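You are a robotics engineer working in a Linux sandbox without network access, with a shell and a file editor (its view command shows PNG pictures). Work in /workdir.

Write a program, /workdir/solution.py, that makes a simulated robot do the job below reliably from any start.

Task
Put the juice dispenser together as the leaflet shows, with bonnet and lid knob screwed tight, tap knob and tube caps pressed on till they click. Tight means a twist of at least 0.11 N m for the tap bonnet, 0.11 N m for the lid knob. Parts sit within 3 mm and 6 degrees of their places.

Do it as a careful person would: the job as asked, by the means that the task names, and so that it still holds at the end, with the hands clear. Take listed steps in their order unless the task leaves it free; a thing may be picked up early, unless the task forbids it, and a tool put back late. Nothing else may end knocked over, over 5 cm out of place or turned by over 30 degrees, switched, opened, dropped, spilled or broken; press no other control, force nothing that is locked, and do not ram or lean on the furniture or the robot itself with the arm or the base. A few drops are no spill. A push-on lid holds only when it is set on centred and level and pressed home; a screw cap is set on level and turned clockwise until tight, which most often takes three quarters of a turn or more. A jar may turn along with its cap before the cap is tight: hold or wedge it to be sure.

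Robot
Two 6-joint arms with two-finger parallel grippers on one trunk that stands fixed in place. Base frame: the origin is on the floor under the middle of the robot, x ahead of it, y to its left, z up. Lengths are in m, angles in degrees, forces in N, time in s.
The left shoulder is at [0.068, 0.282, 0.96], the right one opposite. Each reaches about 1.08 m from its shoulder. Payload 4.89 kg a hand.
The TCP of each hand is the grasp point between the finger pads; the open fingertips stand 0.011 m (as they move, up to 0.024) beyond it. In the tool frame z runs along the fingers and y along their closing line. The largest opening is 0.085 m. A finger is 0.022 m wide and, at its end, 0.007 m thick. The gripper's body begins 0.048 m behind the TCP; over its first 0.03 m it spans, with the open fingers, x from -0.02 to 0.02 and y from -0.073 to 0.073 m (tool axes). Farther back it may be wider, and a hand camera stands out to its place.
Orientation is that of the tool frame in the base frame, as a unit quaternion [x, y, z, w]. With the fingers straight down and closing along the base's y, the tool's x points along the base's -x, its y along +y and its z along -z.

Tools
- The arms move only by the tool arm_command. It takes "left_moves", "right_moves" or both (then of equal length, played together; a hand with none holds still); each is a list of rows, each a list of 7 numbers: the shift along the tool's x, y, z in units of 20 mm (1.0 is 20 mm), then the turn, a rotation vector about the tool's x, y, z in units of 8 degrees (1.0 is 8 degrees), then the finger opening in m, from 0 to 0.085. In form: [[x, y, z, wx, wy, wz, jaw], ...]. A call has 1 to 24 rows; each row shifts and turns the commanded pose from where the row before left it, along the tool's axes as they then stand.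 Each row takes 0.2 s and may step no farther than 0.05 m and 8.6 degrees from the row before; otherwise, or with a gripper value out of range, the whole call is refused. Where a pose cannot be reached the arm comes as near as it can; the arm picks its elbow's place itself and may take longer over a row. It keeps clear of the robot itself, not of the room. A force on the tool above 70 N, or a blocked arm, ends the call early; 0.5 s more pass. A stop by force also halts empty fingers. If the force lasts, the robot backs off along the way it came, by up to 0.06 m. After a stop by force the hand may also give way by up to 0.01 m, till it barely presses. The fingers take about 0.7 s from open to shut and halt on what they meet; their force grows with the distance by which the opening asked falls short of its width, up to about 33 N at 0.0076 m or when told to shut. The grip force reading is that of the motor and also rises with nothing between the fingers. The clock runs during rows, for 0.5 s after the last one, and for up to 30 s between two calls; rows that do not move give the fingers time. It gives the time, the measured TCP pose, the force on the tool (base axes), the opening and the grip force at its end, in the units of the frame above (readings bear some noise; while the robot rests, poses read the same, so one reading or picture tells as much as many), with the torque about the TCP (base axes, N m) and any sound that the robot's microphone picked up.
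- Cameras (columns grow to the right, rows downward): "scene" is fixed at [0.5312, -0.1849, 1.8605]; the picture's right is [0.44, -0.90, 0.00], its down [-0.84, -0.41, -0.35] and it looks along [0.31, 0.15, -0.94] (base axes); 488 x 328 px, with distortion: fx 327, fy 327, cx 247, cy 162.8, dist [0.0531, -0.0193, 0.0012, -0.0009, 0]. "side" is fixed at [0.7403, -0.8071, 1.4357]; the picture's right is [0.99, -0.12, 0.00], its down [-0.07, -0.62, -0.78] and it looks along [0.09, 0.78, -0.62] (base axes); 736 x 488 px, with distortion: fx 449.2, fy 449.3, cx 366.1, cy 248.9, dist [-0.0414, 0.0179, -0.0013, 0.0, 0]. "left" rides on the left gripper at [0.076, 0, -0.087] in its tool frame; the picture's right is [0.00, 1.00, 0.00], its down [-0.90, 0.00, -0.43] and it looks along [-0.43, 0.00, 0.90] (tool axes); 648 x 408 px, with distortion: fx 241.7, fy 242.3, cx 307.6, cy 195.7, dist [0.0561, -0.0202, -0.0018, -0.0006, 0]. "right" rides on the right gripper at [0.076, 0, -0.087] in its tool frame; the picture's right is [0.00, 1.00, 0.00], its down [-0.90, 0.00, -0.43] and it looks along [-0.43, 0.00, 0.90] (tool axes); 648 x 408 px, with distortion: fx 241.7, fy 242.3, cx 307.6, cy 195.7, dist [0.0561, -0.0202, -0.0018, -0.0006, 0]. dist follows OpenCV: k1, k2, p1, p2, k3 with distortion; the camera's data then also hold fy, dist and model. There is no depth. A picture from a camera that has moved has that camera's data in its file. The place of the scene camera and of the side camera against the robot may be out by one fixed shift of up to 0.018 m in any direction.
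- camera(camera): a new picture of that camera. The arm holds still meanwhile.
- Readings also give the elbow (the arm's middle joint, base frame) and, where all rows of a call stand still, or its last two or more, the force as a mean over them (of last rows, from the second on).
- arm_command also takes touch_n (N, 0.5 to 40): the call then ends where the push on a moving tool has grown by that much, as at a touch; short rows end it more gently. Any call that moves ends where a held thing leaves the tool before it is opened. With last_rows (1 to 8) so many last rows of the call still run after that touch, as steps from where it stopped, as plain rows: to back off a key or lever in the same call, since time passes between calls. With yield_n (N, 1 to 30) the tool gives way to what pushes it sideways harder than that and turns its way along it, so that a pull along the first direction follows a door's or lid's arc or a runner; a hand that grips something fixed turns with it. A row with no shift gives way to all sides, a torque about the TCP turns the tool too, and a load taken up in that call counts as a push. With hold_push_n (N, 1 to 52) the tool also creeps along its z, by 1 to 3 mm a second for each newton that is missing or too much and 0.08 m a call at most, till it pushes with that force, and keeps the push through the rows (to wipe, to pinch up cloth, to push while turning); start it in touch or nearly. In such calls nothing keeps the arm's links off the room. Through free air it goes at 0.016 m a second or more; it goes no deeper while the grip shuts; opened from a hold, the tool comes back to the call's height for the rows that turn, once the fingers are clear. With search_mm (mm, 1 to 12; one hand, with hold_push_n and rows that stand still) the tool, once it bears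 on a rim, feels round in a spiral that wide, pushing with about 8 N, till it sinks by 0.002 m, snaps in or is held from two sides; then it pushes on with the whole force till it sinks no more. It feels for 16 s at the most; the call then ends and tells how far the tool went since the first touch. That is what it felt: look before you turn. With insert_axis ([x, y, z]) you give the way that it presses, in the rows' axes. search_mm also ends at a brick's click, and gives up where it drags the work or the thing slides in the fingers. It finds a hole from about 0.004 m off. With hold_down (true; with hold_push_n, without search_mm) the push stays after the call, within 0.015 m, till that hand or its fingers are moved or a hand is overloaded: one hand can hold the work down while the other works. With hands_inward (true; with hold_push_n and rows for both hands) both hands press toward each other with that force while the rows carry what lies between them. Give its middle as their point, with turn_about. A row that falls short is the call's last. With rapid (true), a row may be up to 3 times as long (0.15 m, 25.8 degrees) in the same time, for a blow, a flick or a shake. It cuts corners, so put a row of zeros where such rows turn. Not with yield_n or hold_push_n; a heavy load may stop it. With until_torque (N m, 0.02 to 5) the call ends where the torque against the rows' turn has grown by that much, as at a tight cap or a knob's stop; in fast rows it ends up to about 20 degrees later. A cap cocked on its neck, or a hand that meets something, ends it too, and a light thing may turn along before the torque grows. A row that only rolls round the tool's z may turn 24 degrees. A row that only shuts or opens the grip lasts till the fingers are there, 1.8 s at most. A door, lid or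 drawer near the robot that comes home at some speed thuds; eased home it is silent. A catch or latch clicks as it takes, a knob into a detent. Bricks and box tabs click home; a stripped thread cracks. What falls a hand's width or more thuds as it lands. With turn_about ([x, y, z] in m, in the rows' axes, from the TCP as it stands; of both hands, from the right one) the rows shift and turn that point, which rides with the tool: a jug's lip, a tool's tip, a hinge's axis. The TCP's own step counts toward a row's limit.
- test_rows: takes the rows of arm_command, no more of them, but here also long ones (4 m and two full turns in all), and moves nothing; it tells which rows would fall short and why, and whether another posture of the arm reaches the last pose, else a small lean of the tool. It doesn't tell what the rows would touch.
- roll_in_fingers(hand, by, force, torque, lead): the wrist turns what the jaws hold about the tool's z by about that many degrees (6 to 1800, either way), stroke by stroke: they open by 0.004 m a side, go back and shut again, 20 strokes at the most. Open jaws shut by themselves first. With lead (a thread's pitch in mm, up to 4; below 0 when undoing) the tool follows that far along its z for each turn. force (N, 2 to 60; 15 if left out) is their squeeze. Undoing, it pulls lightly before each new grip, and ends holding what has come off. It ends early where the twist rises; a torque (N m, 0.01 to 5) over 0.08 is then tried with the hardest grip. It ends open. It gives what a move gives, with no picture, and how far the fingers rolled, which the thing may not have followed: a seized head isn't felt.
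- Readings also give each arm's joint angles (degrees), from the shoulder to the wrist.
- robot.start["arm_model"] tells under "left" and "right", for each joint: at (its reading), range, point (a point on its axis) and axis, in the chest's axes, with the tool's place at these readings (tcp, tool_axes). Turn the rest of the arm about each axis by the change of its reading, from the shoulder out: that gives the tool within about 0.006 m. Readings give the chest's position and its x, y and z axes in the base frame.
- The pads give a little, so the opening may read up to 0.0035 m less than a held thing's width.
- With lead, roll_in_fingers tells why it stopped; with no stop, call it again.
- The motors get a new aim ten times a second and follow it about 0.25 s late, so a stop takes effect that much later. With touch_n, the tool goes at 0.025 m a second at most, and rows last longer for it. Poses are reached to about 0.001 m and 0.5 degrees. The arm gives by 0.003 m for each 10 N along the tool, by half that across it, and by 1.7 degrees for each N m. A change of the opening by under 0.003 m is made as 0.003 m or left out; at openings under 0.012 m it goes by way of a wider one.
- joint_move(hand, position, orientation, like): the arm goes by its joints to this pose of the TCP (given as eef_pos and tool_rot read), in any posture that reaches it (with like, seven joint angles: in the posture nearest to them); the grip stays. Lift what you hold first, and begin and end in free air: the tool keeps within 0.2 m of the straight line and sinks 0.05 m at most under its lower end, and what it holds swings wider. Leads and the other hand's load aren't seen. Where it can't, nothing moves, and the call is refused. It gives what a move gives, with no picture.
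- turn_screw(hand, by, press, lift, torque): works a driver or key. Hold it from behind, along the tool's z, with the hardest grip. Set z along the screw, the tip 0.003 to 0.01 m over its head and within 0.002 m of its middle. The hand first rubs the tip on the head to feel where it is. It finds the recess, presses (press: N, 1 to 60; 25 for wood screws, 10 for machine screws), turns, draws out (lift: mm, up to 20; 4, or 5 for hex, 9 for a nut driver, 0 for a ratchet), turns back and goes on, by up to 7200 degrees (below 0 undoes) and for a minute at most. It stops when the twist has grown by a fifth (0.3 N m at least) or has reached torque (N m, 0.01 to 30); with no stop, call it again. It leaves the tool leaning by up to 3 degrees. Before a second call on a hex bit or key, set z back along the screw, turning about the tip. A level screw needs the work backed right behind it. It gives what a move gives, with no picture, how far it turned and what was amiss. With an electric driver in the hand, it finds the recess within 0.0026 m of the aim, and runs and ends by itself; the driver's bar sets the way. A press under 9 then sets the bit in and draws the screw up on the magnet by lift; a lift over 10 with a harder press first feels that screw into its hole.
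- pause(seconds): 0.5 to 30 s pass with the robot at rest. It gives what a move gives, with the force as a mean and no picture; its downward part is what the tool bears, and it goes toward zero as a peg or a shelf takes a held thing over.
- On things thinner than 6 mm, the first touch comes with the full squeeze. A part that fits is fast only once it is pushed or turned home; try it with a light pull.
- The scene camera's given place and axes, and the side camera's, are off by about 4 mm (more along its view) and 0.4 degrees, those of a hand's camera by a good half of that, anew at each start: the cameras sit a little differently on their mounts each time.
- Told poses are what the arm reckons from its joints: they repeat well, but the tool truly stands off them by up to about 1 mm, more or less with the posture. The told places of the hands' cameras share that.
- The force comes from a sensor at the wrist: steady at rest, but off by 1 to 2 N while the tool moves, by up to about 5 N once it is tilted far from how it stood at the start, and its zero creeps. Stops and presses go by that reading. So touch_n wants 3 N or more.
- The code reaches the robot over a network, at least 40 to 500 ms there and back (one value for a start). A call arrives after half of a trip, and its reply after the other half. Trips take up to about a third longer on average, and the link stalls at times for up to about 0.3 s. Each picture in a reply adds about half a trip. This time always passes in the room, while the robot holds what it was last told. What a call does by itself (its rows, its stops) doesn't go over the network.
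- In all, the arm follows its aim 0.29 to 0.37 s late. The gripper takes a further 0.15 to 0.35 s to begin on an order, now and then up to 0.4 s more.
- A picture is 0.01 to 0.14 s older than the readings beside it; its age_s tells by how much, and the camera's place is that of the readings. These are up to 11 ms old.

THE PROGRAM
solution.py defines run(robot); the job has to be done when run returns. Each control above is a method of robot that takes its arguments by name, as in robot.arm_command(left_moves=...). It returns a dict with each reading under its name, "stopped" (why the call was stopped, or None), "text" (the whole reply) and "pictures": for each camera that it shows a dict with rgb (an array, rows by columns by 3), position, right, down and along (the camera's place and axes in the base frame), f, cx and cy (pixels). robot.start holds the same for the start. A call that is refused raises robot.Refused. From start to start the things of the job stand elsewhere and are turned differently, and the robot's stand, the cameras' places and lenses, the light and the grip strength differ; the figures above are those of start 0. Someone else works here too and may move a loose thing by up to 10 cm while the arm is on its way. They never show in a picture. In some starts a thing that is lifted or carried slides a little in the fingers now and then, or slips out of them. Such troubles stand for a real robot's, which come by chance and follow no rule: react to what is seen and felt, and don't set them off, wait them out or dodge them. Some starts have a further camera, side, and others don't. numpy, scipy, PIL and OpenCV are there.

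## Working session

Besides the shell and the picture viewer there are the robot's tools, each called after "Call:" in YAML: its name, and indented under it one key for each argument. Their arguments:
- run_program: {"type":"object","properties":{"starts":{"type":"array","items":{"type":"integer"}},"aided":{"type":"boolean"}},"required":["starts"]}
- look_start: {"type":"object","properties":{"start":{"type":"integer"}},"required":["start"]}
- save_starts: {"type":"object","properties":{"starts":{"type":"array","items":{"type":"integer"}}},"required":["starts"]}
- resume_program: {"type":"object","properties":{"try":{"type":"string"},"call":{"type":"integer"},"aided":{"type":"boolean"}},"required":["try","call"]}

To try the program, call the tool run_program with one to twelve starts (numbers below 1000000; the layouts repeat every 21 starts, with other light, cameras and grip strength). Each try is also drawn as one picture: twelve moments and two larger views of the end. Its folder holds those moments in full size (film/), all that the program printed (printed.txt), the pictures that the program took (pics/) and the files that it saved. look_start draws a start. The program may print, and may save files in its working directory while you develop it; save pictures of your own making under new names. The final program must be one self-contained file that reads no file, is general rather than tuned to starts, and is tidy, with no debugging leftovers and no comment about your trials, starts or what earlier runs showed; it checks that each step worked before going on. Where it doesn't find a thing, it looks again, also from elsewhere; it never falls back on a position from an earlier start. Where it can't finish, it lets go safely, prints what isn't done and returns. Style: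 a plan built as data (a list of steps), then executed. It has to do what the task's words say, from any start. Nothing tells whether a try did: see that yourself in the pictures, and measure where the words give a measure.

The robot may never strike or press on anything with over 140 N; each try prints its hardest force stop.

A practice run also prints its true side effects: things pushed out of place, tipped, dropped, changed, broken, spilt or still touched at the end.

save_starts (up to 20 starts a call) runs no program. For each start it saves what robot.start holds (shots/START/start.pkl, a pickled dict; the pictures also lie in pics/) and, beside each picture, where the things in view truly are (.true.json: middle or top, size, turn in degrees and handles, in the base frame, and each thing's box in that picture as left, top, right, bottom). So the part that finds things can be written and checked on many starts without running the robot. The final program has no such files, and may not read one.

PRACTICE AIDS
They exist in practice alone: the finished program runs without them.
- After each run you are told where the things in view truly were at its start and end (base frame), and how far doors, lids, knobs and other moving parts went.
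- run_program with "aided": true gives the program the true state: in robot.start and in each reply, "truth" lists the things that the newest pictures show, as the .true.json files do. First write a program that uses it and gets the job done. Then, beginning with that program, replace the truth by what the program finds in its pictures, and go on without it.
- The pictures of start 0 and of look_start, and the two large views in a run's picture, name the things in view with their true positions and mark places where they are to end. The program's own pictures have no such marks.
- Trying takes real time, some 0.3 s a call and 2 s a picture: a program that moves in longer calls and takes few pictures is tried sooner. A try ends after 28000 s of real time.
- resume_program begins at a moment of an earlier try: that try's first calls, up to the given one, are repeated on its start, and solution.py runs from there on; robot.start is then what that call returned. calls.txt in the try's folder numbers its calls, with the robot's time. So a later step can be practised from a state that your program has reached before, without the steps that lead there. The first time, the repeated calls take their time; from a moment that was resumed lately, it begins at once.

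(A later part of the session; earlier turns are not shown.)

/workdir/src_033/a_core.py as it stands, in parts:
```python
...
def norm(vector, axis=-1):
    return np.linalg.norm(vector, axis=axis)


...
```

Call:
run_program:
  starts: [143,144,145,146,147,148,149,150,151,152,153,154]

```text
start 143: the program ran to its end; ended at 1270 s after 643 calls; force stops 0; side effects: none; picture: runs/035_start143/film.png
truly, at the start (base frame, m): juice dispenser stand middle [0.752, -0.158, 0.803], turned -97.0 degrees; drip pan middle [0.682, -0.329, 0.75], turned 180.0 degrees; drip grate middle [0.673, -0.467, 0.756], turned -107.0 degrees; juice tank middle [0.844, 0.074, 0.807], turned -51.0 degrees; tap plunger middle [0.938, -0.103, 0.769], turned 15.0 degrees; ice tube middle [0.673, 0.163, 0.796], turned 75.0 degrees; fruit infuser middle [0.99, 0.257, 0.796], turned 11.0 degrees; tank lid middle [0.863, -0.38, 0.759], turned -103.0 degrees; tap bonnet middle [0.953, 0.334, 0.748], turned 103.0 degrees; tap knob middle [0.661, 0.073, 0.753], turned -106.0 degrees; ice tube cap middle [0.851, 0.314, 0.747], turned -103.0 degrees; fruit infuser cap middle [0.713, 0.293, 0.747], turned 20.0 degrees; lid knob middle [0.912, -0.251, 0.754], turned 153.0 degrees
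truly, at the end (base frame, m): juice dispenser stand middle [0.752, -0.158, 0.803], turned -97.0 degrees; drip pan middle [0.666, -0.147, 0.762], turned -97.0 degrees; drip grate middle [0.666, -0.147, 0.771], turned -97.0 degrees; juice tank middle [0.764, -0.159, 0.919], turned -97.0 degrees; tap plunger middle [0.673, -0.146, 0.897], turned 44.0 degrees; ice tube middle [0.801, -0.129, 0.912], turned 120.0 degrees; fruit infuser middle [0.791, -0.198, 0.912], turned 54.0 degrees; tank lid middle [0.797, -0.163, 0.998], turned -86.0 degrees; tap bonnet middle [0.672, -0.147, 0.894], turned 72.0 degrees; tap knob middle [0.673, -0.146, 0.929], turned -136.0 degrees; ice tube cap middle [0.801, -0.129, 0.967], turned -32.0 degrees; fruit infuser cap middle [0.791, -0.198, 0.967], turned 53.0 degrees; lid knob middle [0.797, -0.163, 1.02], turned 50.0 degrees
The dispenser is put together.

start 144: the program ran to its end; ended at 1385 s after 706 calls; force stops 0; side effects: none; picture: runs/035_start144/film.png
truly, at the start (base frame, m): juice dispenser stand middle [0.803, -0.042, 0.803], turned -88.0 degrees; drip pan middle [0.641, -0.193, 0.75], turned -179.0 degrees; drip grate middle [0.78, -0.45, 0.756], turned -9.0 degrees; juice tank middle [0.89, 0.181, 0.807], turned -89.0 degrees; tap plunger middle [0.735, 0.204, 0.769], turned 126.0 degrees; ice tube middle [1.019, 0.013, 0.796], turned -74.0 degrees; fruit infuser middle [0.954, 0.382, 0.796], turned 102.0 degrees; tank lid middle [0.827, -0.271, 0.759], turned 144.0 degrees; tap bonnet middle [0.66, 0.301, 0.748], turned -26.0 degrees; tap knob middle [0.966, 0.324, 0.753], turned -87.0 degrees; ice tube cap middle [0.802, 0.334, 0.747], turned 113.0 degrees; fruit infuser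 cap middle [0.726, 0.42, 0.747], turned -11.0 degrees; lid knob middle [0.633, -0.317, 0.754], turned 72.0 degrees
truly, at the end (base frame, m): juice dispenser stand middle [0.746, -0.081, 0.803], turned -87.0 degrees; drip pan middle [0.66, -0.085, 0.762], turned 93.0 degrees; drip grate middle [0.66, -0.085, 0.771], turned 93.0 degrees; juice tank middle [0.758, -0.081, 0.919], turned -88.0 degrees; tap plunger middle [0.666, -0.084, 0.897], turned 101.0 degrees; ice tube middle [0.789, -0.046, 0.912], turned -9.0 degrees; fruit infuser middle [0.792, -0.115, 0.912], turned 149.0 degrees; tank lid middle [0.79, -0.08, 0.998], turned 164.0 degrees; tap bonnet middle [0.665, -0.084, 0.894], turned -50.0 degrees; tap knob middle [0.666, -0.084, 0.929], turned -171.0 degrees; ice tube cap middle [0.789, -0.046, 0.967], turned 28.0 degrees; fruit infuser cap middle [0.792, -0.115, 0.967], turned 22.0 degrees; lid knob middle [0.79, -0.08, 1.02], turned 93.0 degrees
Trying to place the grate: the grate slipped out of the fingers
The dispenser is put together.

start 145: the program ran to its end; ended at 1502 s after 668 calls; force stops 0; side effects: none; picture: runs/035_start145/film.png
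truly, at the start (base frame, m): juice dispenser stand middle [0.804, -0.085, 0.803], turned -95.0 degrees; drip pan middle [0.655, -0.252, 0.75], turned 5.0 degrees; drip grate middle [0.727, -0.397, 0.756], turned -46.0 degrees; juice tank middle [0.867, 0.155, 0.807], turned -75.0 degrees; tap plunger middle [0.645, 0.063, 0.769], turned 100.0 degrees; ice tube middle [0.662, 0.176, 0.796], turned -94.0 degrees; fruit infuser middle [0.914, 0.442, 0.796], turned 40.0 degrees; tank lid middle [0.892, -0.321, 0.759], turned -82.0 degrees; tap bonnet middle [0.628, 0.315, 0.748], turned -172.0 degrees; tap knob middle [0.716, 0.374, 0.753], turned -49.0 degrees; ice tube cap middle [0.786, 0.345, 0.747], turned 169.0 degrees; fruit infuser cap middle [0.952, 0.306, 0.747], turned 130.0 degrees; lid knob middle [0.63, -0.165, 0.754], turned 101.0 degrees
truly, at the end (base frame, m): juice dispenser stand middle [0.746, -0.09, 0.803], turned -92.0 degrees; drip pan middle [0.659, -0.087, 0.762], turned 88.0 degrees; drip grate middle [0.658, -0.088, 0.771], turned -92.0 degrees; juice tank middle [0.758, -0.092, 0.919], turned -93.0 degrees; tap plunger middle [0.666, -0.088, 0.897], turned 94.0 degrees; ice tube middle [0.792, -0.06, 0.912], turned -36.0 degrees; fruit infuser middle [0.789, -0.129, 0.912], turned 53.0 degrees; tank lid middle [0.791, -0.094, 0.998], turned -71.0 degrees; tap bonnet middle [0.665, -0.088, 0.894], turned 154.0 degrees; tap knob middle [0.666, -0.088, 0.929], turned -99.0 degrees; ice tube cap middle [0.792, -0.06, 0.967], turned 76.0 degrees; fruit infuser cap middle [0.789, -0.129, 0.967], turned 157.0 degrees; lid knob middle [0.791, -0.094, 1.02], turned 82.0 degrees
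The dispenser is put together.

start 146: the program ran to its end; ended at 1402 s after 759 calls; force stops 0; side effects: none; picture: runs/035_start146/film.png
truly, at the start (base frame, m): juice dispenser stand middle [0.85, -0.102, 0.803], turned -97.0 degrees; drip pan middle [0.674, -0.425, 0.75], turned -153.0 degrees; drip grate middle [0.658, -0.568, 0.756], turned -63.0 degrees; juice tank middle [0.96, 0.122, 0.807], turned 180.0 degrees; tap plunger middle [0.632, -0.121, 0.769], turned -65.0 degrees; ice tube middle [0.721, 0.337, 0.796], turned 164.0 degrees; fruit infuser middle [0.796, 0.303, 0.796], turned 138.0 degrees; tank lid middle [0.86, -0.355, 0.759], turned -92.0 degrees; tap bonnet middle [0.668, -0.022, 0.748], turned 171.0 degrees; tap knob middle [0.752, 0.146, 0.753], turned -94.0 degrees; ice tube cap middle [0.892, 0.31, 0.747], turned -2.0 degrees; fruit infuser cap middle [0.704, 0.089, 0.747], turned -56.0 degrees; lid knob middle [0.788, -0.475, 0.754], turned -111.0 degrees
truly, at the end (base frame, m): juice dispenser stand middle [0.761, -0.114, 0.803], turned -93.0 degrees; drip pan middle [0.674, -0.11, 0.762], turned -93.0 degrees; drip grate middle [0.674, -0.109, 0.771], turned -93.0 degrees; juice tank middle [0.772, -0.115, 0.919], turned -94.0 degrees; tap plunger middle [0.68, -0.108, 0.897], turned -65.0 degrees; ice tube middle [0.807, -0.082, 0.912], turned -155.0 degrees; fruit infuser middle [0.802, -0.152, 0.912], turned 179.0 degrees; tank lid middle [0.804, -0.116, 0.998], turned -79.0 degrees; tap bonnet middle [0.68, -0.109, 0.894], turned 165.0 degrees; tap knob middle [0.68, -0.108, 0.929], turned -113.0 degrees; ice tube cap middle [0.807, -0.082, 0.967], turned 39.0 degrees; fruit infuser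 cap middle [0.802, -0.152, 0.967], turned -75.0 degrees; lid knob middle [0.804, -0.116, 1.02], turned -83.0 degrees
Trying to position the stand: the stand does not slide
Trying to place the plunger: the plunger slid in the fingers
The dispenser is put together.

start 147: the program ran to its end; ended at 1302 s after 673 calls; force stops 0; side effects: none; picture: runs/035_start147/film.png
truly, at the start (base frame, m): juice dispenser stand middle [0.852, -0.007, 0.803], turned -89.0 degrees; drip pan middle [0.733, -0.386, 0.75], turned 119.0 degrees; drip grate middle [0.941, -0.382, 0.756], turned -4.0 degrees; juice tank middle [0.83, 0.199, 0.807], turned 85.0 degrees; tap plunger middle [0.706, -0.208, 0.769], turned 74.0 degrees; ice tube middle [1.006, 0.322, 0.796], turned 8.0 degrees; fruit infuser middle [0.862, 0.47, 0.796], turned 44.0 degrees; tank lid middle [0.922, -0.235, 0.759], turned -65.0 degrees; tap bonnet middle [0.665, 0.24, 0.748], turned 170.0 degrees; tap knob middle [0.664, 0.038, 0.753], turned 99.0 degrees; ice tube cap middle [0.717, 0.328, 0.747], turned -77.0 degrees; fruit infuser cap middle [0.643, 0.301, 0.747], turned -76.0 degrees; lid knob middle [0.854, -0.417, 0.754], turned 80.0 degrees
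truly, at the end (base frame, m): juice dispenser stand middle [0.752, 0.105, 0.803], turned -92.0 degrees; drip pan middle [0.665, 0.108, 0.762], turned 88.0 degrees; drip grate middle [0.666, 0.108, 0.771], turned 88.0 degrees; juice tank middle [0.764, 0.104, 0.919], turned -93.0 degrees; tap plunger middle [0.672, 0.109, 0.897], turned 97.0 degrees; ice tube middle [0.798, 0.137, 0.912], turned -90.0 degrees; fruit infuser middle [0.794, 0.066, 0.912], turned -68.0 degrees; tank lid middle [0.796, 0.104, 0.998], turned -56.0 degrees; tap bonnet middle [0.672, 0.109, 0.894], turned 178.0 degrees; tap knob middle [0.672, 0.109, 0.929], turned 102.0 degrees; ice tube cap middle [0.798, 0.137, 0.967], turned -175.0 degrees; fruit infuser cap middle [0.794, 0.066, 0.967], turned -162.0 degrees; lid knob middle [0.796, 0.104, 1.02], turned 119.0 degrees
The dispenser is put together.

start 148: the program ran to its end; ended at 1108 s after 606 calls; force stops 0; side effects: none; picture: runs/035_start148/film.png
truly, at the start (base frame, m): juice dispenser stand middle [0.778, -0.258, 0.803], turned 78.0 degrees; drip pan middle [0.62, -0.419, 0.75], turned -22.0 degrees; drip grate middle [0.611, -0.685, 0.756], turned 36.0 degrees; juice tank middle [0.869, -0.073, 0.807], turned 67.0 degrees; tap plunger middle [0.714, -0.002, 0.769], turned -94.0 degrees; ice tube middle [0.832, 0.077, 0.796], turned 68.0 degrees; fruit infuser middle [0.691, -0.097, 0.796], turned 173.0 degrees; tank lid middle [0.761, -0.553, 0.759], turned -20.0 degrees; tap bonnet middle [0.674, 0.073, 0.748], turned -10.0 degrees; tap knob middle [0.701, 0.136, 0.753], turned 14.0 degrees; ice tube cap middle [0.961, 0.171, 0.747], turned -171.0 degrees; fruit infuser cap middle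 [0.756, 0.289, 0.747], turned 71.0 degrees; lid knob middle [0.627, -0.54, 0.754], turned -163.0 degrees
truly, at the end (base frame, m): juice dispenser stand middle [0.778, -0.258, 0.803], turned 78.0 degrees; drip pan middle [0.863, -0.276, 0.762], turned 78.0 degrees; drip grate middle [0.863, -0.276, 0.771], turned -102.0 degrees; juice tank middle [0.769, -0.256, 0.919], turned 77.0 degrees; tap plunger middle [0.859, -0.276, 0.897], turned -108.0 degrees; ice tube middle [0.73, -0.282, 0.912], turned -53.0 degrees; fruit infuser middle [0.745, -0.214, 0.912], turned -127.0 degrees; tank lid middle [0.737, -0.249, 0.998], turned 11.0 degrees; tap bonnet middle [0.859, -0.277, 0.894], turned 92.0 degrees; tap knob middle [0.859, -0.276, 0.929], turned -17.0 degrees; ice tube cap middle [0.73, -0.282, 0.967], turned -125.0 degrees; fruit infuser cap middle [0.745, -0.214, 0.967], turned 112.0 degrees; lid knob middle [0.737, -0.249, 1.02], turned -133.0 degrees
The dispenser is put together.

start 149: the program ran to its end; ended at 1255 s after 629 calls; force stops 0; side effects: none; picture: runs/035_start149/film.png
truly, at the start (base frame, m): juice dispenser stand middle [0.774, 0.222, 0.803], turned -74.0 degrees; drip pan middle [0.671, 0.02, 0.75], turned 99.0 degrees; drip grate middle [0.787, -0.195, 0.756], turned -78.0 degrees; juice tank middle [0.79, 0.459, 0.807], turned -79.0 degrees; tap plunger middle [0.721, 0.34, 0.769], turned -38.0 degrees; ice tube middle [0.892, 0.61, 0.796], turned -1.0 degrees; fruit infuser middle [0.708, 0.632, 0.796], turned -134.0 degrees; tank lid middle [0.836, 0.014, 0.759], turned -61.0 degrees; tap bonnet middle [0.604, 0.668, 0.748], turned -150.0 degrees; tap knob middle [0.611, 0.366, 0.753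], turned -92.0 degrees; ice tube cap middle [0.607, 0.575, 0.747], turned -110.0 degrees; fruit infuser cap middle [0.876, 0.705, 0.747], turned 110.0 degrees; lid knob middle [0.9, -0.179, 0.754], turned -180.0 degrees
truly, at the end (base frame, m): juice dispenser stand middle [0.732, 0.151, 0.803], turned -71.0 degrees; drip pan middle [0.651, 0.123, 0.762], turned 109.0 degrees; drip grate middle [0.651, 0.123, 0.771], turned -70.0 degrees; juice tank middle [0.744, 0.154, 0.919], turned -72.0 degrees; tap plunger middle [0.656, 0.125, 0.897], turned -61.0 degrees; ice tube middle [0.763, 0.196, 0.912], turned -98.0 degrees; fruit infuser middle [0.786, 0.129, 0.912], turned 140.0 degrees; tank lid middle [0.775, 0.163, 0.998], turned -62.0 degrees; tap bonnet middle [0.656, 0.125, 0.894], turned 156.0 degrees; tap knob middle [0.656, 0.125, 0.929], turned -114.0 degrees; ice tube cap middle [0.763, 0.196, 0.967], turned 163.0 degrees; fruit infuser cap middle [0.786, 0.129, 0.967], turned 19.0 degrees; lid knob middle [0.775, 0.163, 1.02], turned -166.0 degrees
The dispenser is put together.

start 150: the program ran to its end; ended at 1119 s after 576 calls; force stops 0; side effects: none; picture: runs/035_start150/film.png
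truly, at the start (base frame, m): juice dispenser stand middle [0.795, 0.14, 0.803], turned -73.0 degrees; drip pan middle [0.909, -0.278, 0.75], turned 129.0 degrees; drip grate middle [0.698, -0.102, 0.756], turned 109.0 degrees; juice tank middle [0.805, 0.352, 0.807], turned -80.0 degrees; tap plunger middle [0.622, 0.389, 0.769], turned -119.0 degrees; ice tube middle [0.723, 0.662, 0.796], turned 56.0 degrees; fruit infuser middle [1.011, 0.412, 0.796], turned 33.0 degrees; tank lid middle [0.868, -0.081, 0.759], turned -117.0 degrees; tap bonnet middle [0.588, 0.441, 0.748], turned 86.0 degrees; tap knob middle [0.673, 0.479, 0.753], turned 53.0 degrees; ice tube cap middle [0.821, 0.582, 0.747], turned 131.0 degrees; fruit infuser cap middle [0.564, 0.609, 0.747], turned 144.0 degrees; lid knob middle [0.766, -0.252, 0.754], turned -93.0 degrees
truly, at the end (base frame, m): juice dispenser stand middle [0.757, 0.12, 0.803], turned -72.0 degrees; drip pan middle [0.675, 0.093, 0.762], turned 108.0 degrees; drip grate middle [0.675, 0.094, 0.771], turned 108.0 degrees; juice tank middle [0.768, 0.123, 0.919], turned -73.0 degrees; tap plunger middle [0.68, 0.096, 0.897], turned -141.0 degrees; ice tube middle [0.789, 0.165, 0.912], turned -41.0 degrees; fruit infuser middle [0.809, 0.097, 0.912], turned -49.0 degrees; tank lid middle [0.799, 0.131, 0.998], turned -89.0 degrees; tap bonnet middle [0.68, 0.095, 0.894], turned 46.0 degrees; tap knob middle [0.68, 0.096, 0.929], turned 16.0 degrees; ice tube cap middle [0.789, 0.165, 0.967], turned 46.0 degrees; fruit infuser cap middle [0.809, 0.097, 0.967], turned 43.0 degrees; lid knob middle [0.799, 0.131, 1.02], turned -78.0 degrees
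The dispenser is put together.

start 151: the program ran to its end; ended at 1363 s after 706 calls; force stops 0; side effects: none; picture: runs/035_start151/film.png
truly, at the start (base frame, m): juice dispenser stand middle [0.951, 0.032, 0.803], turned 92.0 degrees; drip pan middle [0.671, 0.019, 0.75], turned 107.0 degrees; drip grate middle [0.76, -0.365, 0.756], turned -80.0 degrees; juice tank middle [0.953, 0.249, 0.807], turned 94.0 degrees; tap plunger middle [0.696, -0.217, 0.769], turned -168.0 degrees; ice tube middle [0.797, 0.321, 0.796], turned 166.0 degrees; fruit infuser middle [0.724, 0.369, 0.796], turned -58.0 degrees; tank lid middle [0.884, -0.203, 0.759], turned -86.0 degrees; tap bonnet middle [0.763, 0.051, 0.748], turned 65.0 degrees; tap knob middle [0.884, 0.461, 0.753], turned 116.0 degrees; ice tube cap middle [0.678, 0.522, 0.747], turned -18.0 degrees; fruit infuser cap middle [0.807, 0.405, 0.747], turned 176.0 degrees; lid knob middle [0.743, -0.12, 0.754], turned 179.0 degrees
truly, at the end (base frame, m): juice dispenser stand middle [0.742, 0.124, 0.803], turned 92.0 degrees; drip pan middle [0.828, 0.127, 0.762], turned -87.0 degrees; drip grate middle [0.828, 0.127, 0.771], turned 93.0 degrees; juice tank middle [0.732, 0.124, 0.919], turned 92.0 degrees; tap plunger middle [0.824, 0.126, 0.897], turned -138.0 degrees; ice tube middle [0.7, 0.089, 0.912], turned 87.0 degrees; fruit infuser middle [0.698, 0.159, 0.912], turned -148.0 degrees; tank lid middle [0.699, 0.122, 0.998], turned -54.0 degrees; tap bonnet middle [0.824, 0.127, 0.894], turned -75.0 degrees; tap knob middle [0.824, 0.126, 0.929], turned 85.0 degrees; ice tube cap middle [0.7, 0.089, 0.967], turned -127.0 degrees; fruit infuser cap middle [0.698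, 0.159, 0.967], turned 83.0 degrees; lid knob middle [0.699, 0.122, 1.02], turned -165.0 degrees
The dispenser is put together.

start 152: the program ran to its end; ended at 1309 s after 668 calls; force stops 0; side effects: none; picture: runs/035_start152/film.png
truly, at the start (base frame, m): juice dispenser stand middle [0.787, 0.143, 0.803], turned -91.0 degrees; drip pan middle [0.659, -0.105, 0.75], turned -150.0 degrees; drip grate middle [0.764, -0.227, 0.756], turned -164.0 degrees; juice tank middle [0.772, 0.346, 0.807], turned -93.0 degrees; tap plunger middle [0.624, 0.042, 0.769], turned -25.0 degrees; ice tube middle [0.923, 0.5, 0.796], turned -125.0 degrees; fruit infuser middle [0.665, 0.492, 0.796], turned -172.0 degrees; tank lid middle [0.83, -0.062, 0.759], turned -91.0 degrees; tap bonnet middle [0.616, 0.357, 0.748], turned -5.0 degrees; tap knob middle [0.96, 0.416, 0.753], turned 130.0 degrees; ice tube cap middle [0.603, 0.562, 0.747], turned -147.0 degrees; fruit infuser cap middle [0.848, 0.614, 0.747], turned -94.0 degrees; lid knob middle [0.744, -0.309, 0.754], turned -22.0 degrees
truly, at the end (base frame, m): juice dispenser stand middle [0.749, 0.131, 0.803], turned -91.0 degrees; drip pan middle [0.662, 0.132, 0.762], turned -91.0 degrees; drip grate middle [0.662, 0.132, 0.771], turned -91.0 degrees; juice tank middle [0.76, 0.13, 0.919], turned -92.0 degrees; tap plunger middle [0.668, 0.133, 0.897], turned -3.0 degrees; ice tube middle [0.794, 0.164, 0.912], turned 138.0 degrees; fruit infuser middle [0.792, 0.093, 0.912], turned 88.0 degrees; tank lid middle [0.793, 0.129, 0.998], turned -69.0 degrees; tap bonnet middle [0.668, 0.133, 0.894], turned -45.0 degrees; tap knob middle [0.668, 0.133, 0.929], turned 122.0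 degrees; ice tube cap middle [0.794, 0.164, 0.967], turned 79.0 degrees; fruit infuser cap middle [0.792, 0.093, 0.967], turned 146.0 degrees; lid knob middle [0.793, 0.129, 1.02], turned 13.0 degrees
Trying to place the infuser cap: the infuser cap is not where it was
The dispenser is put together.

start 153: the program ran to its end; ended at 1307 s after 717 calls; force stops 0; side effects: none; picture: runs/035_start153/film.png
truly, at the start (base frame, m): juice dispenser stand middle [0.8, -0.079, 0.803], turned -96.0 degrees; drip pan middle [0.657, -0.236, 0.75], turned 86.0 degrees; drip grate middle [0.652, -0.396, 0.756], turned -148.0 degrees; juice tank middle [0.865, 0.124, 0.807], turned -94.0 degrees; tap plunger middle [1.013, 0.002, 0.769], turned -140.0 degrees; ice tube middle [1.002, -0.127, 0.796], turned -6.0 degrees; fruit infuser middle [0.803, 0.429, 0.796], turned -144.0 degrees; tank lid middle [0.835, -0.274, 0.759], turned -101.0 degrees; tap bonnet middle [0.722, 0.259, 0.748], turned -91.0 degrees; tap knob middle [0.732, 0.313, 0.753], turned -8.0 degrees; ice tube cap middle [0.937, 0.249, 0.747], turned 38.0 degrees; fruit infuser cap middle [0.705, 0.082, 0.747], turned -158.0 degrees; lid knob middle [0.783, -0.416, 0.754], turned -47.0 degrees
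truly, at the end (base frame, m): juice dispenser stand middle [0.733, -0.078, 0.803], turned -96.0 degrees; drip pan middle [0.647, -0.069, 0.762], turned 84.0 degrees; drip grate middle [0.646, -0.069, 0.771], turned -96.0 degrees; juice tank middle [0.744, -0.08, 0.919], turned -97.0 degrees; tap plunger middle [0.653, -0.07, 0.897], turned -141.0 degrees; ice tube middle [0.781, -0.05, 0.912], turned 23.0 degrees; fruit infuser middle [0.773, -0.12, 0.912], turned -103.0 degrees; tank lid middle [0.777, -0.084, 0.998], turned -55.0 degrees; tap bonnet middle [0.653, -0.069, 0.894], turned -168.0 degrees; tap knob middle [0.653, -0.07, 0.929], turned -61.0 degrees; ice tube cap middle [0.781, -0.05, 0.967], turned -67.0 degrees; fruit infuser cap middle [0.773, -0.12, 0.967], turned 139.0 degrees; lid knob middle [0.777, -0.084, 1.02], turned -15.0 degrees
Trying to position the stand: the stand is not where it was
The dispenser is put together.

start 154: the program ran to its end; ended at 1774 s after 835 calls; force stops 0; side effects: none; picture: runs/035_start154/film.png
truly, at the start (base frame, m): juice dispenser stand middle [0.814, -0.083, 0.803], turned -105.0 degrees; drip pan middle [0.65, -0.262, 0.75], turned -79.0 degrees; drip grate middle [0.727, -0.458, 0.756], turned -9.0 degrees; juice tank middle [0.822, 0.123, 0.807], turned -100.0 degrees; tap plunger middle [0.804, 0.33, 0.769], turned 109.0 degrees; ice tube middle [0.945, 0.289, 0.796], turned 76.0 degrees; fruit infuser middle [0.994, 0.134, 0.796], turned -147.0 degrees; tank lid middle [0.827, -0.318, 0.759], turned -165.0 degrees; tap bonnet middle [0.678, 0.201, 0.748], turned -156.0 degrees; tap knob middle [0.645, -0.077, 0.753], turned 82.0 degrees; ice tube cap middle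 [0.646, 0.12, 0.747], turned -60.0 degrees; fruit infuser cap middle [0.768, 0.261, 0.747], turned 149.0 degrees; lid knob middle [0.564, -0.311, 0.754], turned 89.0 degrees
truly, at the end (base frame, m): juice dispenser stand middle [0.745, -0.088, 0.803], turned -103.0 degrees; drip pan middle [0.66, -0.069, 0.762], turned -103.0 degrees; drip grate middle [0.661, -0.07, 0.771], turned 76.0 degrees; juice tank middle [0.756, -0.091, 0.919], turned -104.0 degrees; tap plunger middle [0.667, -0.069, 0.897], turned 74.0 degrees; ice tube middle [0.797, -0.066, 0.912], turned 101.0 degrees; fruit infuser middle [0.78, -0.134, 0.912], turned -108.0 degrees; tank lid middle [0.789, -0.099, 0.998], turned -138.0 degrees; tap bonnet middle [0.667, -0.069, 0.894], turned -180.0 degrees; tap knob middle [0.667, -0.069, 0.929], turned 92.0 degrees; ice tube cap middle [0.797, -0.066, 0.967], turned -20.0 degrees; fruit infuser cap middle [0.78, -0.134, 0.967], turned 129.0 degrees; lid knob middle [0.789, -0.099, 1.02], turned 115.0 degrees
Trying to place the infuser cap: the infuser cap does not enter its seat
The dispenser is put together.
```

View /workdir/runs/035_start151/film.png

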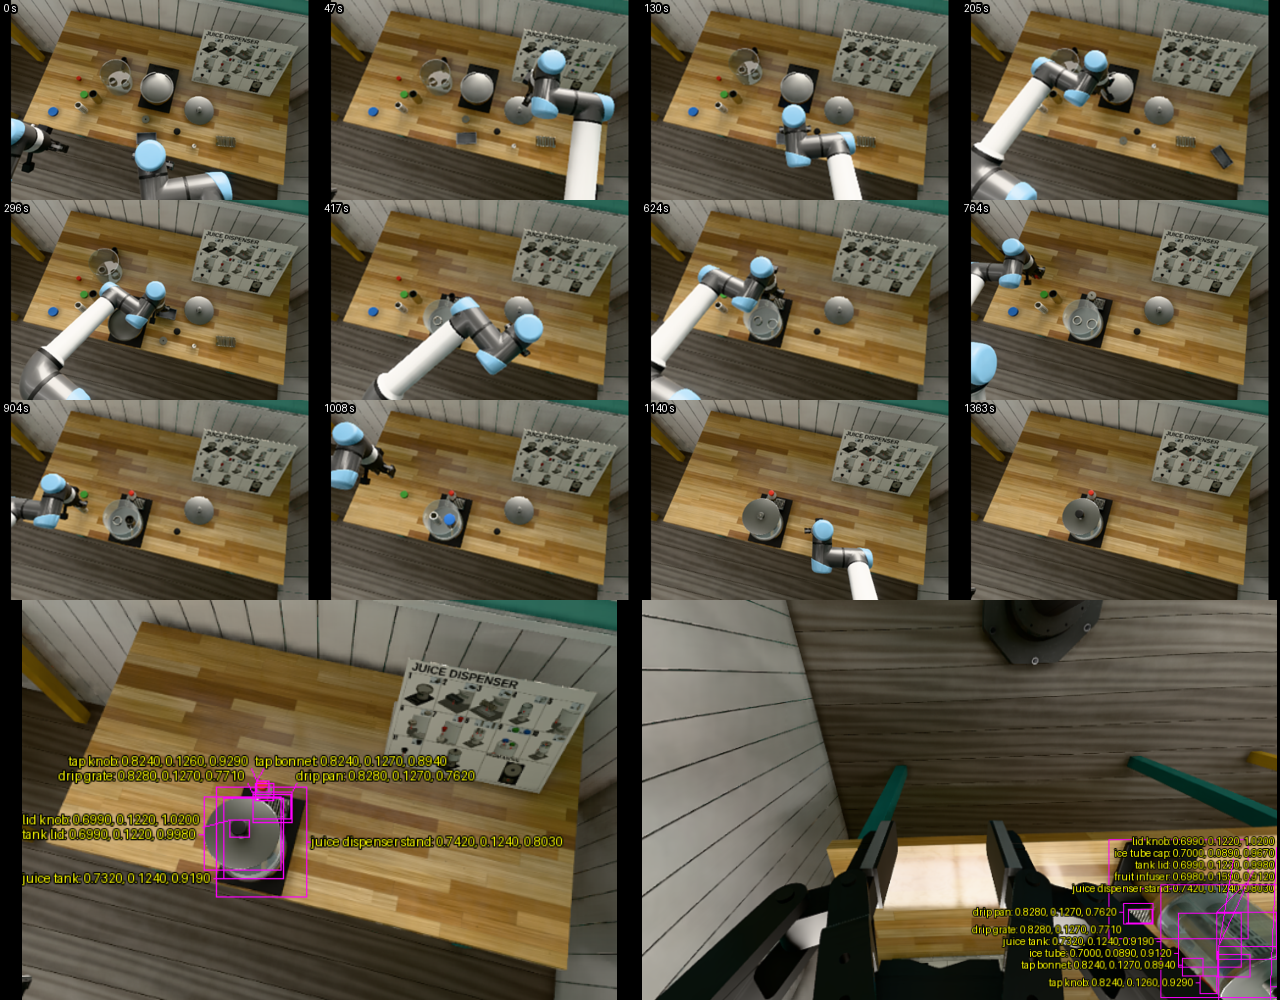

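```bash
cd /workdir; ls runs | tail -30; ls runs/035_start151 runs/035_start151/film; tail -5 runs/035_start151/calls.txt | cut -c1-300; cat runs/035_start151/printed.txt
```

```text
030_start121
030_start122
030_start123
030_start130
030_start132
031_start0
032_start120
032_start130
032_start133
032_start134
032_start135
032_start136
032_start137
032_start138
032_start139
032_start140
032_start141
032_start142
035_start143
035_start144
035_start145
035_start146
035_start147
035_start148
035_start149
035_start150
035_start151
035_start152
035_start153
035_start154
runs/035_start151:
calls.txt
film
film.png
pics
printed.txt
solution.py

runs/035_start151/film:
00_0s.png
01_47s.png
02_130s.png
03_205s.png
04_296s.png
05_417s.png
06_624s.png
07_764s.png
08_904s.png
09_1008s.png
10_1140s.png
11_1363s.png
702 1354.9 s arm_command
703 1356.0 s pause
704 1356.1 s camera
705 1361.9 s arm_command
706 1363.3 s arm_command
The dispenser is put together.
```

```bash
cd /workdir; cat > ends.py <<'E'
# measure end poses: each line = start, then 13 x (x y z yaw) in mm/deg
import numpy as np, sys
N=["stand","pan","grate","tank","plunger","ice","inf","lid","bonnet","tknob","icap","fcap","lknob"]
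HOME=dict(pan=(130,0,762),grate=(130,0,771),tank=(32.5,0,919),plunger=(125,0,897),ice=(0,-34,912),inf=(0,36,912),lid=(0,0,998),bonnet=(125,0,894),tknob=(125,0,929),icap=(0,-34,967),fcap=(0,36,967),lknob=(0,0,1020))
for l in sys.stdin:
    v=l.replace('|',' ').split();k=v[0];a=dict(zip(N,np.array(v[1:40],float).reshape(13,3)));y=np.array(v[40:],float)
    t=np.radians(y[0]-90);R=np.array([[np.cos(t),-np.sin(t),0],[np.sin(t),np.cos(t),0],[0,0,1]]);o=a['stand']*(1,1,0)-R@(43.5,0,0)
    e={n:(a[n]-o)@R-HOME[n] for n in HOME};w=max(e,key=lambda n:np.linalg.norm(e[n]))
    print(k,'worst',w,e[w].round(1),'%.1f'%np.linalg.norm(e[w]),'| tap y %.1f %.1f %.1f'%(e['plunger'][1],e['bonnet'][1],e['tknob'][1]),'lid',e['lid'][:2].round(1),'| yaws',(y[1:]-y[0]+90)%180-90)
E
python3 ends.py <<'E'
143 752 -158 803|666 -147 762|666 -147 771|764 -159 919|673 -146 897|801 -129 912|791 -198 912|797 -163 998|672 -147 894|673 -146 929|801 -129 967|791 -198 967|797 -163 1020|-97 -97 -97 -97
144 746 -81 803|660 -85 762|660 -85 771|758 -81 919|666 -84 897|789 -46 912|792 -115 912|790 -80 998|665 -84 894|666 -84 929|789 -46 967|792 -115 967|790 -80 1020|-87 93 93 -88
145 746 -90 803|659 -87 762|658 -88 771|758 -92 919|666 -88 897|792 -60 912|789 -129 912|791 -94 998|665 -88 894|666 -88 929|792 -60 967|789 -129 967|791 -94 1020|-92 88 -92 -93
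146 761 -114 803|674 -110 762|674 -109 771|772 -115 919|680 -108 897|807 -82 912|802 -152 912|804 -116 998|680 -109 894|680 -108 929|807 -82 967|802 -152 967|804 -116 1020|-93 -93 -93 -94
147 752 105 803|665 108 762|666 108 771|764 104 919|672 109 897|798 137 912|794 66 912|796 104 998|672 109 894|672 109 929|798 137 967|794 66 967|796 104 1020|-92 88 88 -93
148 778 -258 803|863 -276 762|863 -276 771|769 -256 919|859 -276 897|730 -282 912|745 -214 912|737 -249 998|859 -277 894|859 -276 929|730 -282 967|745 -214 967|737 -249 1020|78 78 -102 77
149 732 151 803|651 123 762|651 123 771|744 154 919|656 125 897|763 196 912|786 129 912|775 163 998|656 125 894|656 125 929|763 196 967|786 129 967|775 163 1020|-71 109 -70 -72
150 757 120 803|675 93 762|675 94 771|768 123 919|680 96 897|789 165 912|809 97 912|799 131 998|680 95 894|680 96 929|789 165 967|809 97 967|799 131 1020|-72 108 108 -73
151 742 124 803|828 127 762|828 127 771|732 124 919|824 126 897|700 89 912|698 159 912|699 122 998|824 127 894|824 126 929|700 89 967|698 159 967|699 122 1020|92 -87 93 92
152 749 131 803|662 132 762|662 132 771|760 130 919|668 133 897|794 164 912|792 93 912|793 129 998|668 133 894|668 133 929|794 164 967|792 93 967|793 129 1020|-91 -91 -91 -92
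153 733 -78 803|647 -69 762|646 -69 771|744 -80 919|653 -70 897|781 -50 912|773 -120 912|777 -84 998|653 -69 894|653 -70 929|781 -50 967|773 -120 967|777 -84 1020|-96 84 -96 -97
154 745 -88 803|660 -69 762|661 -70 771|756 -91 919|667 -69 897|797 -66 912|780 -134 912|789 -99 998|667 -69 894|667 -69 929|797 -66 967|780 -134 967|789 -99 1020|-103 -103 76 -104
E
```

```text
143 worst plunger [-1.6 -2.3  0. ] 2.8 | tap y -2.3 -1.2 -2.3 lid [-1.8 -0.5] | yaws [0. 0. 0.]
144 worst plunger [-1.5 -1.2  0. ] 1.9 | tap y -1.2 -1.2 -1.2 lid [-0.5  1.3] | yaws [ 0.  0. -1.]
145 worst lid [-1.6  2.4  0. ] 2.9 | tap y 0.8 0.8 0.8 lid [-1.6  2.4] | yaws [ 0.  0. -1.]
146 worst plunger [-0.3 -1.8  0. ] 1.8 | tap y -1.8 -0.8 -1.8 lid [ 0.5 -0.3] | yaws [ 0.  0. -1.]
147 worst plunger [-1.4 -1.2  0. ] 1.9 | tap y -1.2 -1.2 -1.2 lid [-0.5 -0.5] | yaws [ 0.  0. -1.]
148 worst bonnet [ 1.7 -1.7  0. ] 2.4 | tap y -0.8 -1.7 -0.8 lid [1.5 0.3] | yaws [ 0.  0. -1.]
149 worst lid [-1.1  2.7  0. ] 2.9 | tap y -0.2 -0.2 -0.2 lid [-1.1  2.7] | yaws [ 0.  1. -1.]
150 worst lid [0.2 2.5 0. ] 2.5 | tap y -1.0 -0.0 -1.0 lid [0.2 2.5] | yaws [ 0.  0. -1.]
151 worst tank [1.  0.3 0. ] 1.1 | tap y -0.9 0.1 -0.9 lid [ 0.5 -0.5] | yaws [1. 1. 0.]
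152 worst lid [-0.5  1.2  0. ] 1.3 | tap y -0.6 -0.6 -0.6 lid [-0.5  1.2] | yaws [ 0.  0. -1.]
153 worst ice [-1.3  1.1  0. ] 1.7 | tap y 0.4 -0.6 0.4 lid [-0.9  1.4] | yaws [ 0.  0. -1.]
154 worst ice [-2.2  0.9  0. ] 2.4 | tap y -1.0 -1.0 -1.0 lid [-1.8  0.8] | yaws [ 0. -1. -1.]
```

```bash
cd /workdir; grep -h "END tank\|DONE place the tank" runs/03[02]_*/log.txt | paste - - | cut -c1-200; grep -n "stand\"\|tank\"" src/b_shapes.py | head; sed -n 95,135p src/b_shapes.py
```

```text
[166 p37 304] DONE place the tank true off [ 1.   0.6 -0. ] yaw 0 tilt 0	[999 p183 2118] END tank true off [ 0.8  0.2 -0. ] yaw -1 tilt 0
[337 p74 727] DONE place the tank true off [ 0.   0.6 -0. ] yaw 1 tilt 0	[1244 p223 2644] END tank true off [ 0.   1.2 -0. ] yaw 0 tilt 0
[227 p54 554] DONE place the tank true off [ 0.8  1.  -0. ] yaw -2 tilt 0	[1058 p218 2666] END tank true off [-1.6  2.  -0. ] yaw -1 tilt 0
[152 p37 285] DONE place the tank true off [ 0.4  1.6 -0. ] yaw 0 tilt 0	[885 p169 1903] END tank true off [-0.6  2.  -0. ] yaw -1 tilt 0
[111 p28 211] DONE place the tank true off [ 1.  -0.2  0. ] yaw 0 tilt 0	[1019 p230 2400] END tank true off [ 1.9 -0.1  0. ] yaw 0 tilt 0
[217 p54 432] DONE place the tank true off [-0.  -0.8 -0. ] yaw 1 tilt 0	[1023 p227 2193] END tank true off [-1.   0.8 -0. ] yaw 0 tilt 0
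[299 p78 754] END tank true off [  36.7  306.3 -112. ] yaw 0 tilt 0	[221 p54 464] DONE place the tank true off [-1.   0.2 -0. ] yaw 0 tilt 0
[1084 p215 2444] END tank true off [-1.   0.7 -0. ] yaw -1 tilt 0	[161 p34 366] DONE place the tank true off [ 1.3 -0.5 -0. ] yaw -3 tilt 0
[861 p157 1996] END tank true off [-0.8  0.5 -0. ] yaw -4 tilt 0	[490 p115 1041] DONE place the tank true off [ 0.1  1.7 -0. ] yaw -4 tilt 0
[1204 p234 2492] END tank true off [ 1.   0.6 -0. ] yaw -4 tilt 0	[188 p48 371] DONE place the tank true off [ 0.6 -0.8 -0. ] yaw 0 tilt 0
[693 p118 1428] END tank true off [-0.1  1.7 -0. ] yaw -1 tilt 0	[270 p58 497] DONE place the tank true off [-1.1  1.2 -0. ] yaw 0 tilt 0
[821 p136 1532] END tank true off [ 0.1  1.9 -0. ] yaw 0 tilt 0	[207 p51 369] DONE place the tank true off [-0.2 -0.5 -0. ] yaw 0 tilt 0
[739 p126 1421] END tank true off [-0.4  1.  -0. ] yaw -1 tilt 0	[145 p34 294] DONE place the tank true off [-1.  0. -0.] yaw 0 tilt 0
[609 p99 1253] END tank true off [-1.   1.6 -0. ] yaw -1 tilt 0	[182 p45 319] DONE place the tank true off [-1.2  0.1  0. ] yaw 0 tilt 0
[667 p113 1238] END tank true off [-1.2  0.7  0. ] yaw -1 tilt 0	[162 p35 316] DONE place the tank true off [-1.3  1.   0. ] yaw -3 tilt 0
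[811 p152 1668] END tank true off [-0.2  2.   0. ] yaw -5 tilt 0	[237 p57 477] DONE place the tank true off [-1.  0.  0.] yaw 0 tilt 0
[1084 p207 2264] END tank true off [-0.   0.5  0. ] yaw -1 tilt 0	[173 p38 368] DONE place the tank true off [ 0.  -0.6 -0. ] yaw 1 tilt 0
[820 p139 1850] END tank true off [ 0.  0. -0.] yaw 0 tilt 0	[203 p43 459] DONE place the tank true off [ 1.  -0.6 -0. ] yaw 0 tilt 0
[793 p131 1794] END tank true off [-0.2  0.8 -0. ] yaw -1 tilt 0	[333 p82 613] DONE place the tank true off [ 1.2 -1.7 -0. ] yaw 0 tilt 0
[1036 p201 2092] END tank true off [-0.3  1.6 -0. ] yaw -1 tilt 0	
75:    "stand": [Solid(0.5, 11.5, half=(127.5, 84.3), at=(43.4, 0), edges="top foot"),
84:    "tank": [Solid(0.8, 134.8, 74.9, wall=3.7, edges="top bore foot", opaque=False),
102:BODY = ("stand", "tank")
107:           "lid": [], "stand": [], "tank": []}
    "ice cap": [Solid(0, 14.4, 23.3, mouth=20.3)],
    "infuser cap": [Solid(0, 14.4, 19.3, mouth=16.3)],
    "lid": [Solid(8, 11.5, 76.6, edges="top"), Solid(0, 8, 70, edges=""), Solid(12, 25.7, 13.9),
            Solid(25.7, 37.8, 2.7, edges="top side")],
    "lid knob": [Solid(0, 16.6, 11, mouth=3.3, edges="foot side"), Solid(16.6, 26.8, 16.8)],
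    "leaflet": [Solid(-3, 0, half=(150, 212), at=(150, 0), edges="top")],
}
BODY = ("stand", "tank")
# The other ways in which a part can lie on the table, as turns from upright.
ON_SIDE, ON_END, ON_HEAD = (0, 90, 0), (90, 0, 0), (0, 180, 0)
TUMBLES = {"pan": [ON_SIDE, ON_END, ON_HEAD], "grate": [ON_SIDE, ON_END, ON_HEAD], "plunger": [ON_SIDE],
           "tap knob": [(0, 78, 0), (0, 98, 0), ON_HEAD], "lid knob": [(0, 72, 0), (0, 96, 0), ON_HEAD],
           "lid": [], "stand": [], "tank": []}


def is_round(name):
    return all(solid.r and solid.at == (0, 0) for solid in SHAPES[name])


def turnable(name, pose):
    """Whether turning the part about the vertical makes any difference."""
    return not is_round(name) or 20 < pose.tilt < 160


@cache
def hull(name):
    """Points along all rims of a part."""
    rims = [solid.rim(z)[:, :3] for solid in SHAPES[name] for z in (solid.z0, solid.z1)]
    corners = [(*solid.at + np.multiply(solid.half, signs), z) for solid in SHAPES[name]
               for signs in product((-1, 1), repeat=2) for z in (solid.z0, solid.z1)]
    return np.unique(np.vstack([rim[::1 + len(rim) // 20] for rim in rims] + corners), axis=0) * MM


def middle(name):
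    """The point halfway up a part's axis."""
    return hull(name)[:, 2].max() / 2 * UP


def end_for_end(name):
    """The turn that puts a part on its head."""
    return Pose(2 * middle(name), rot(ON_HEAD))
```

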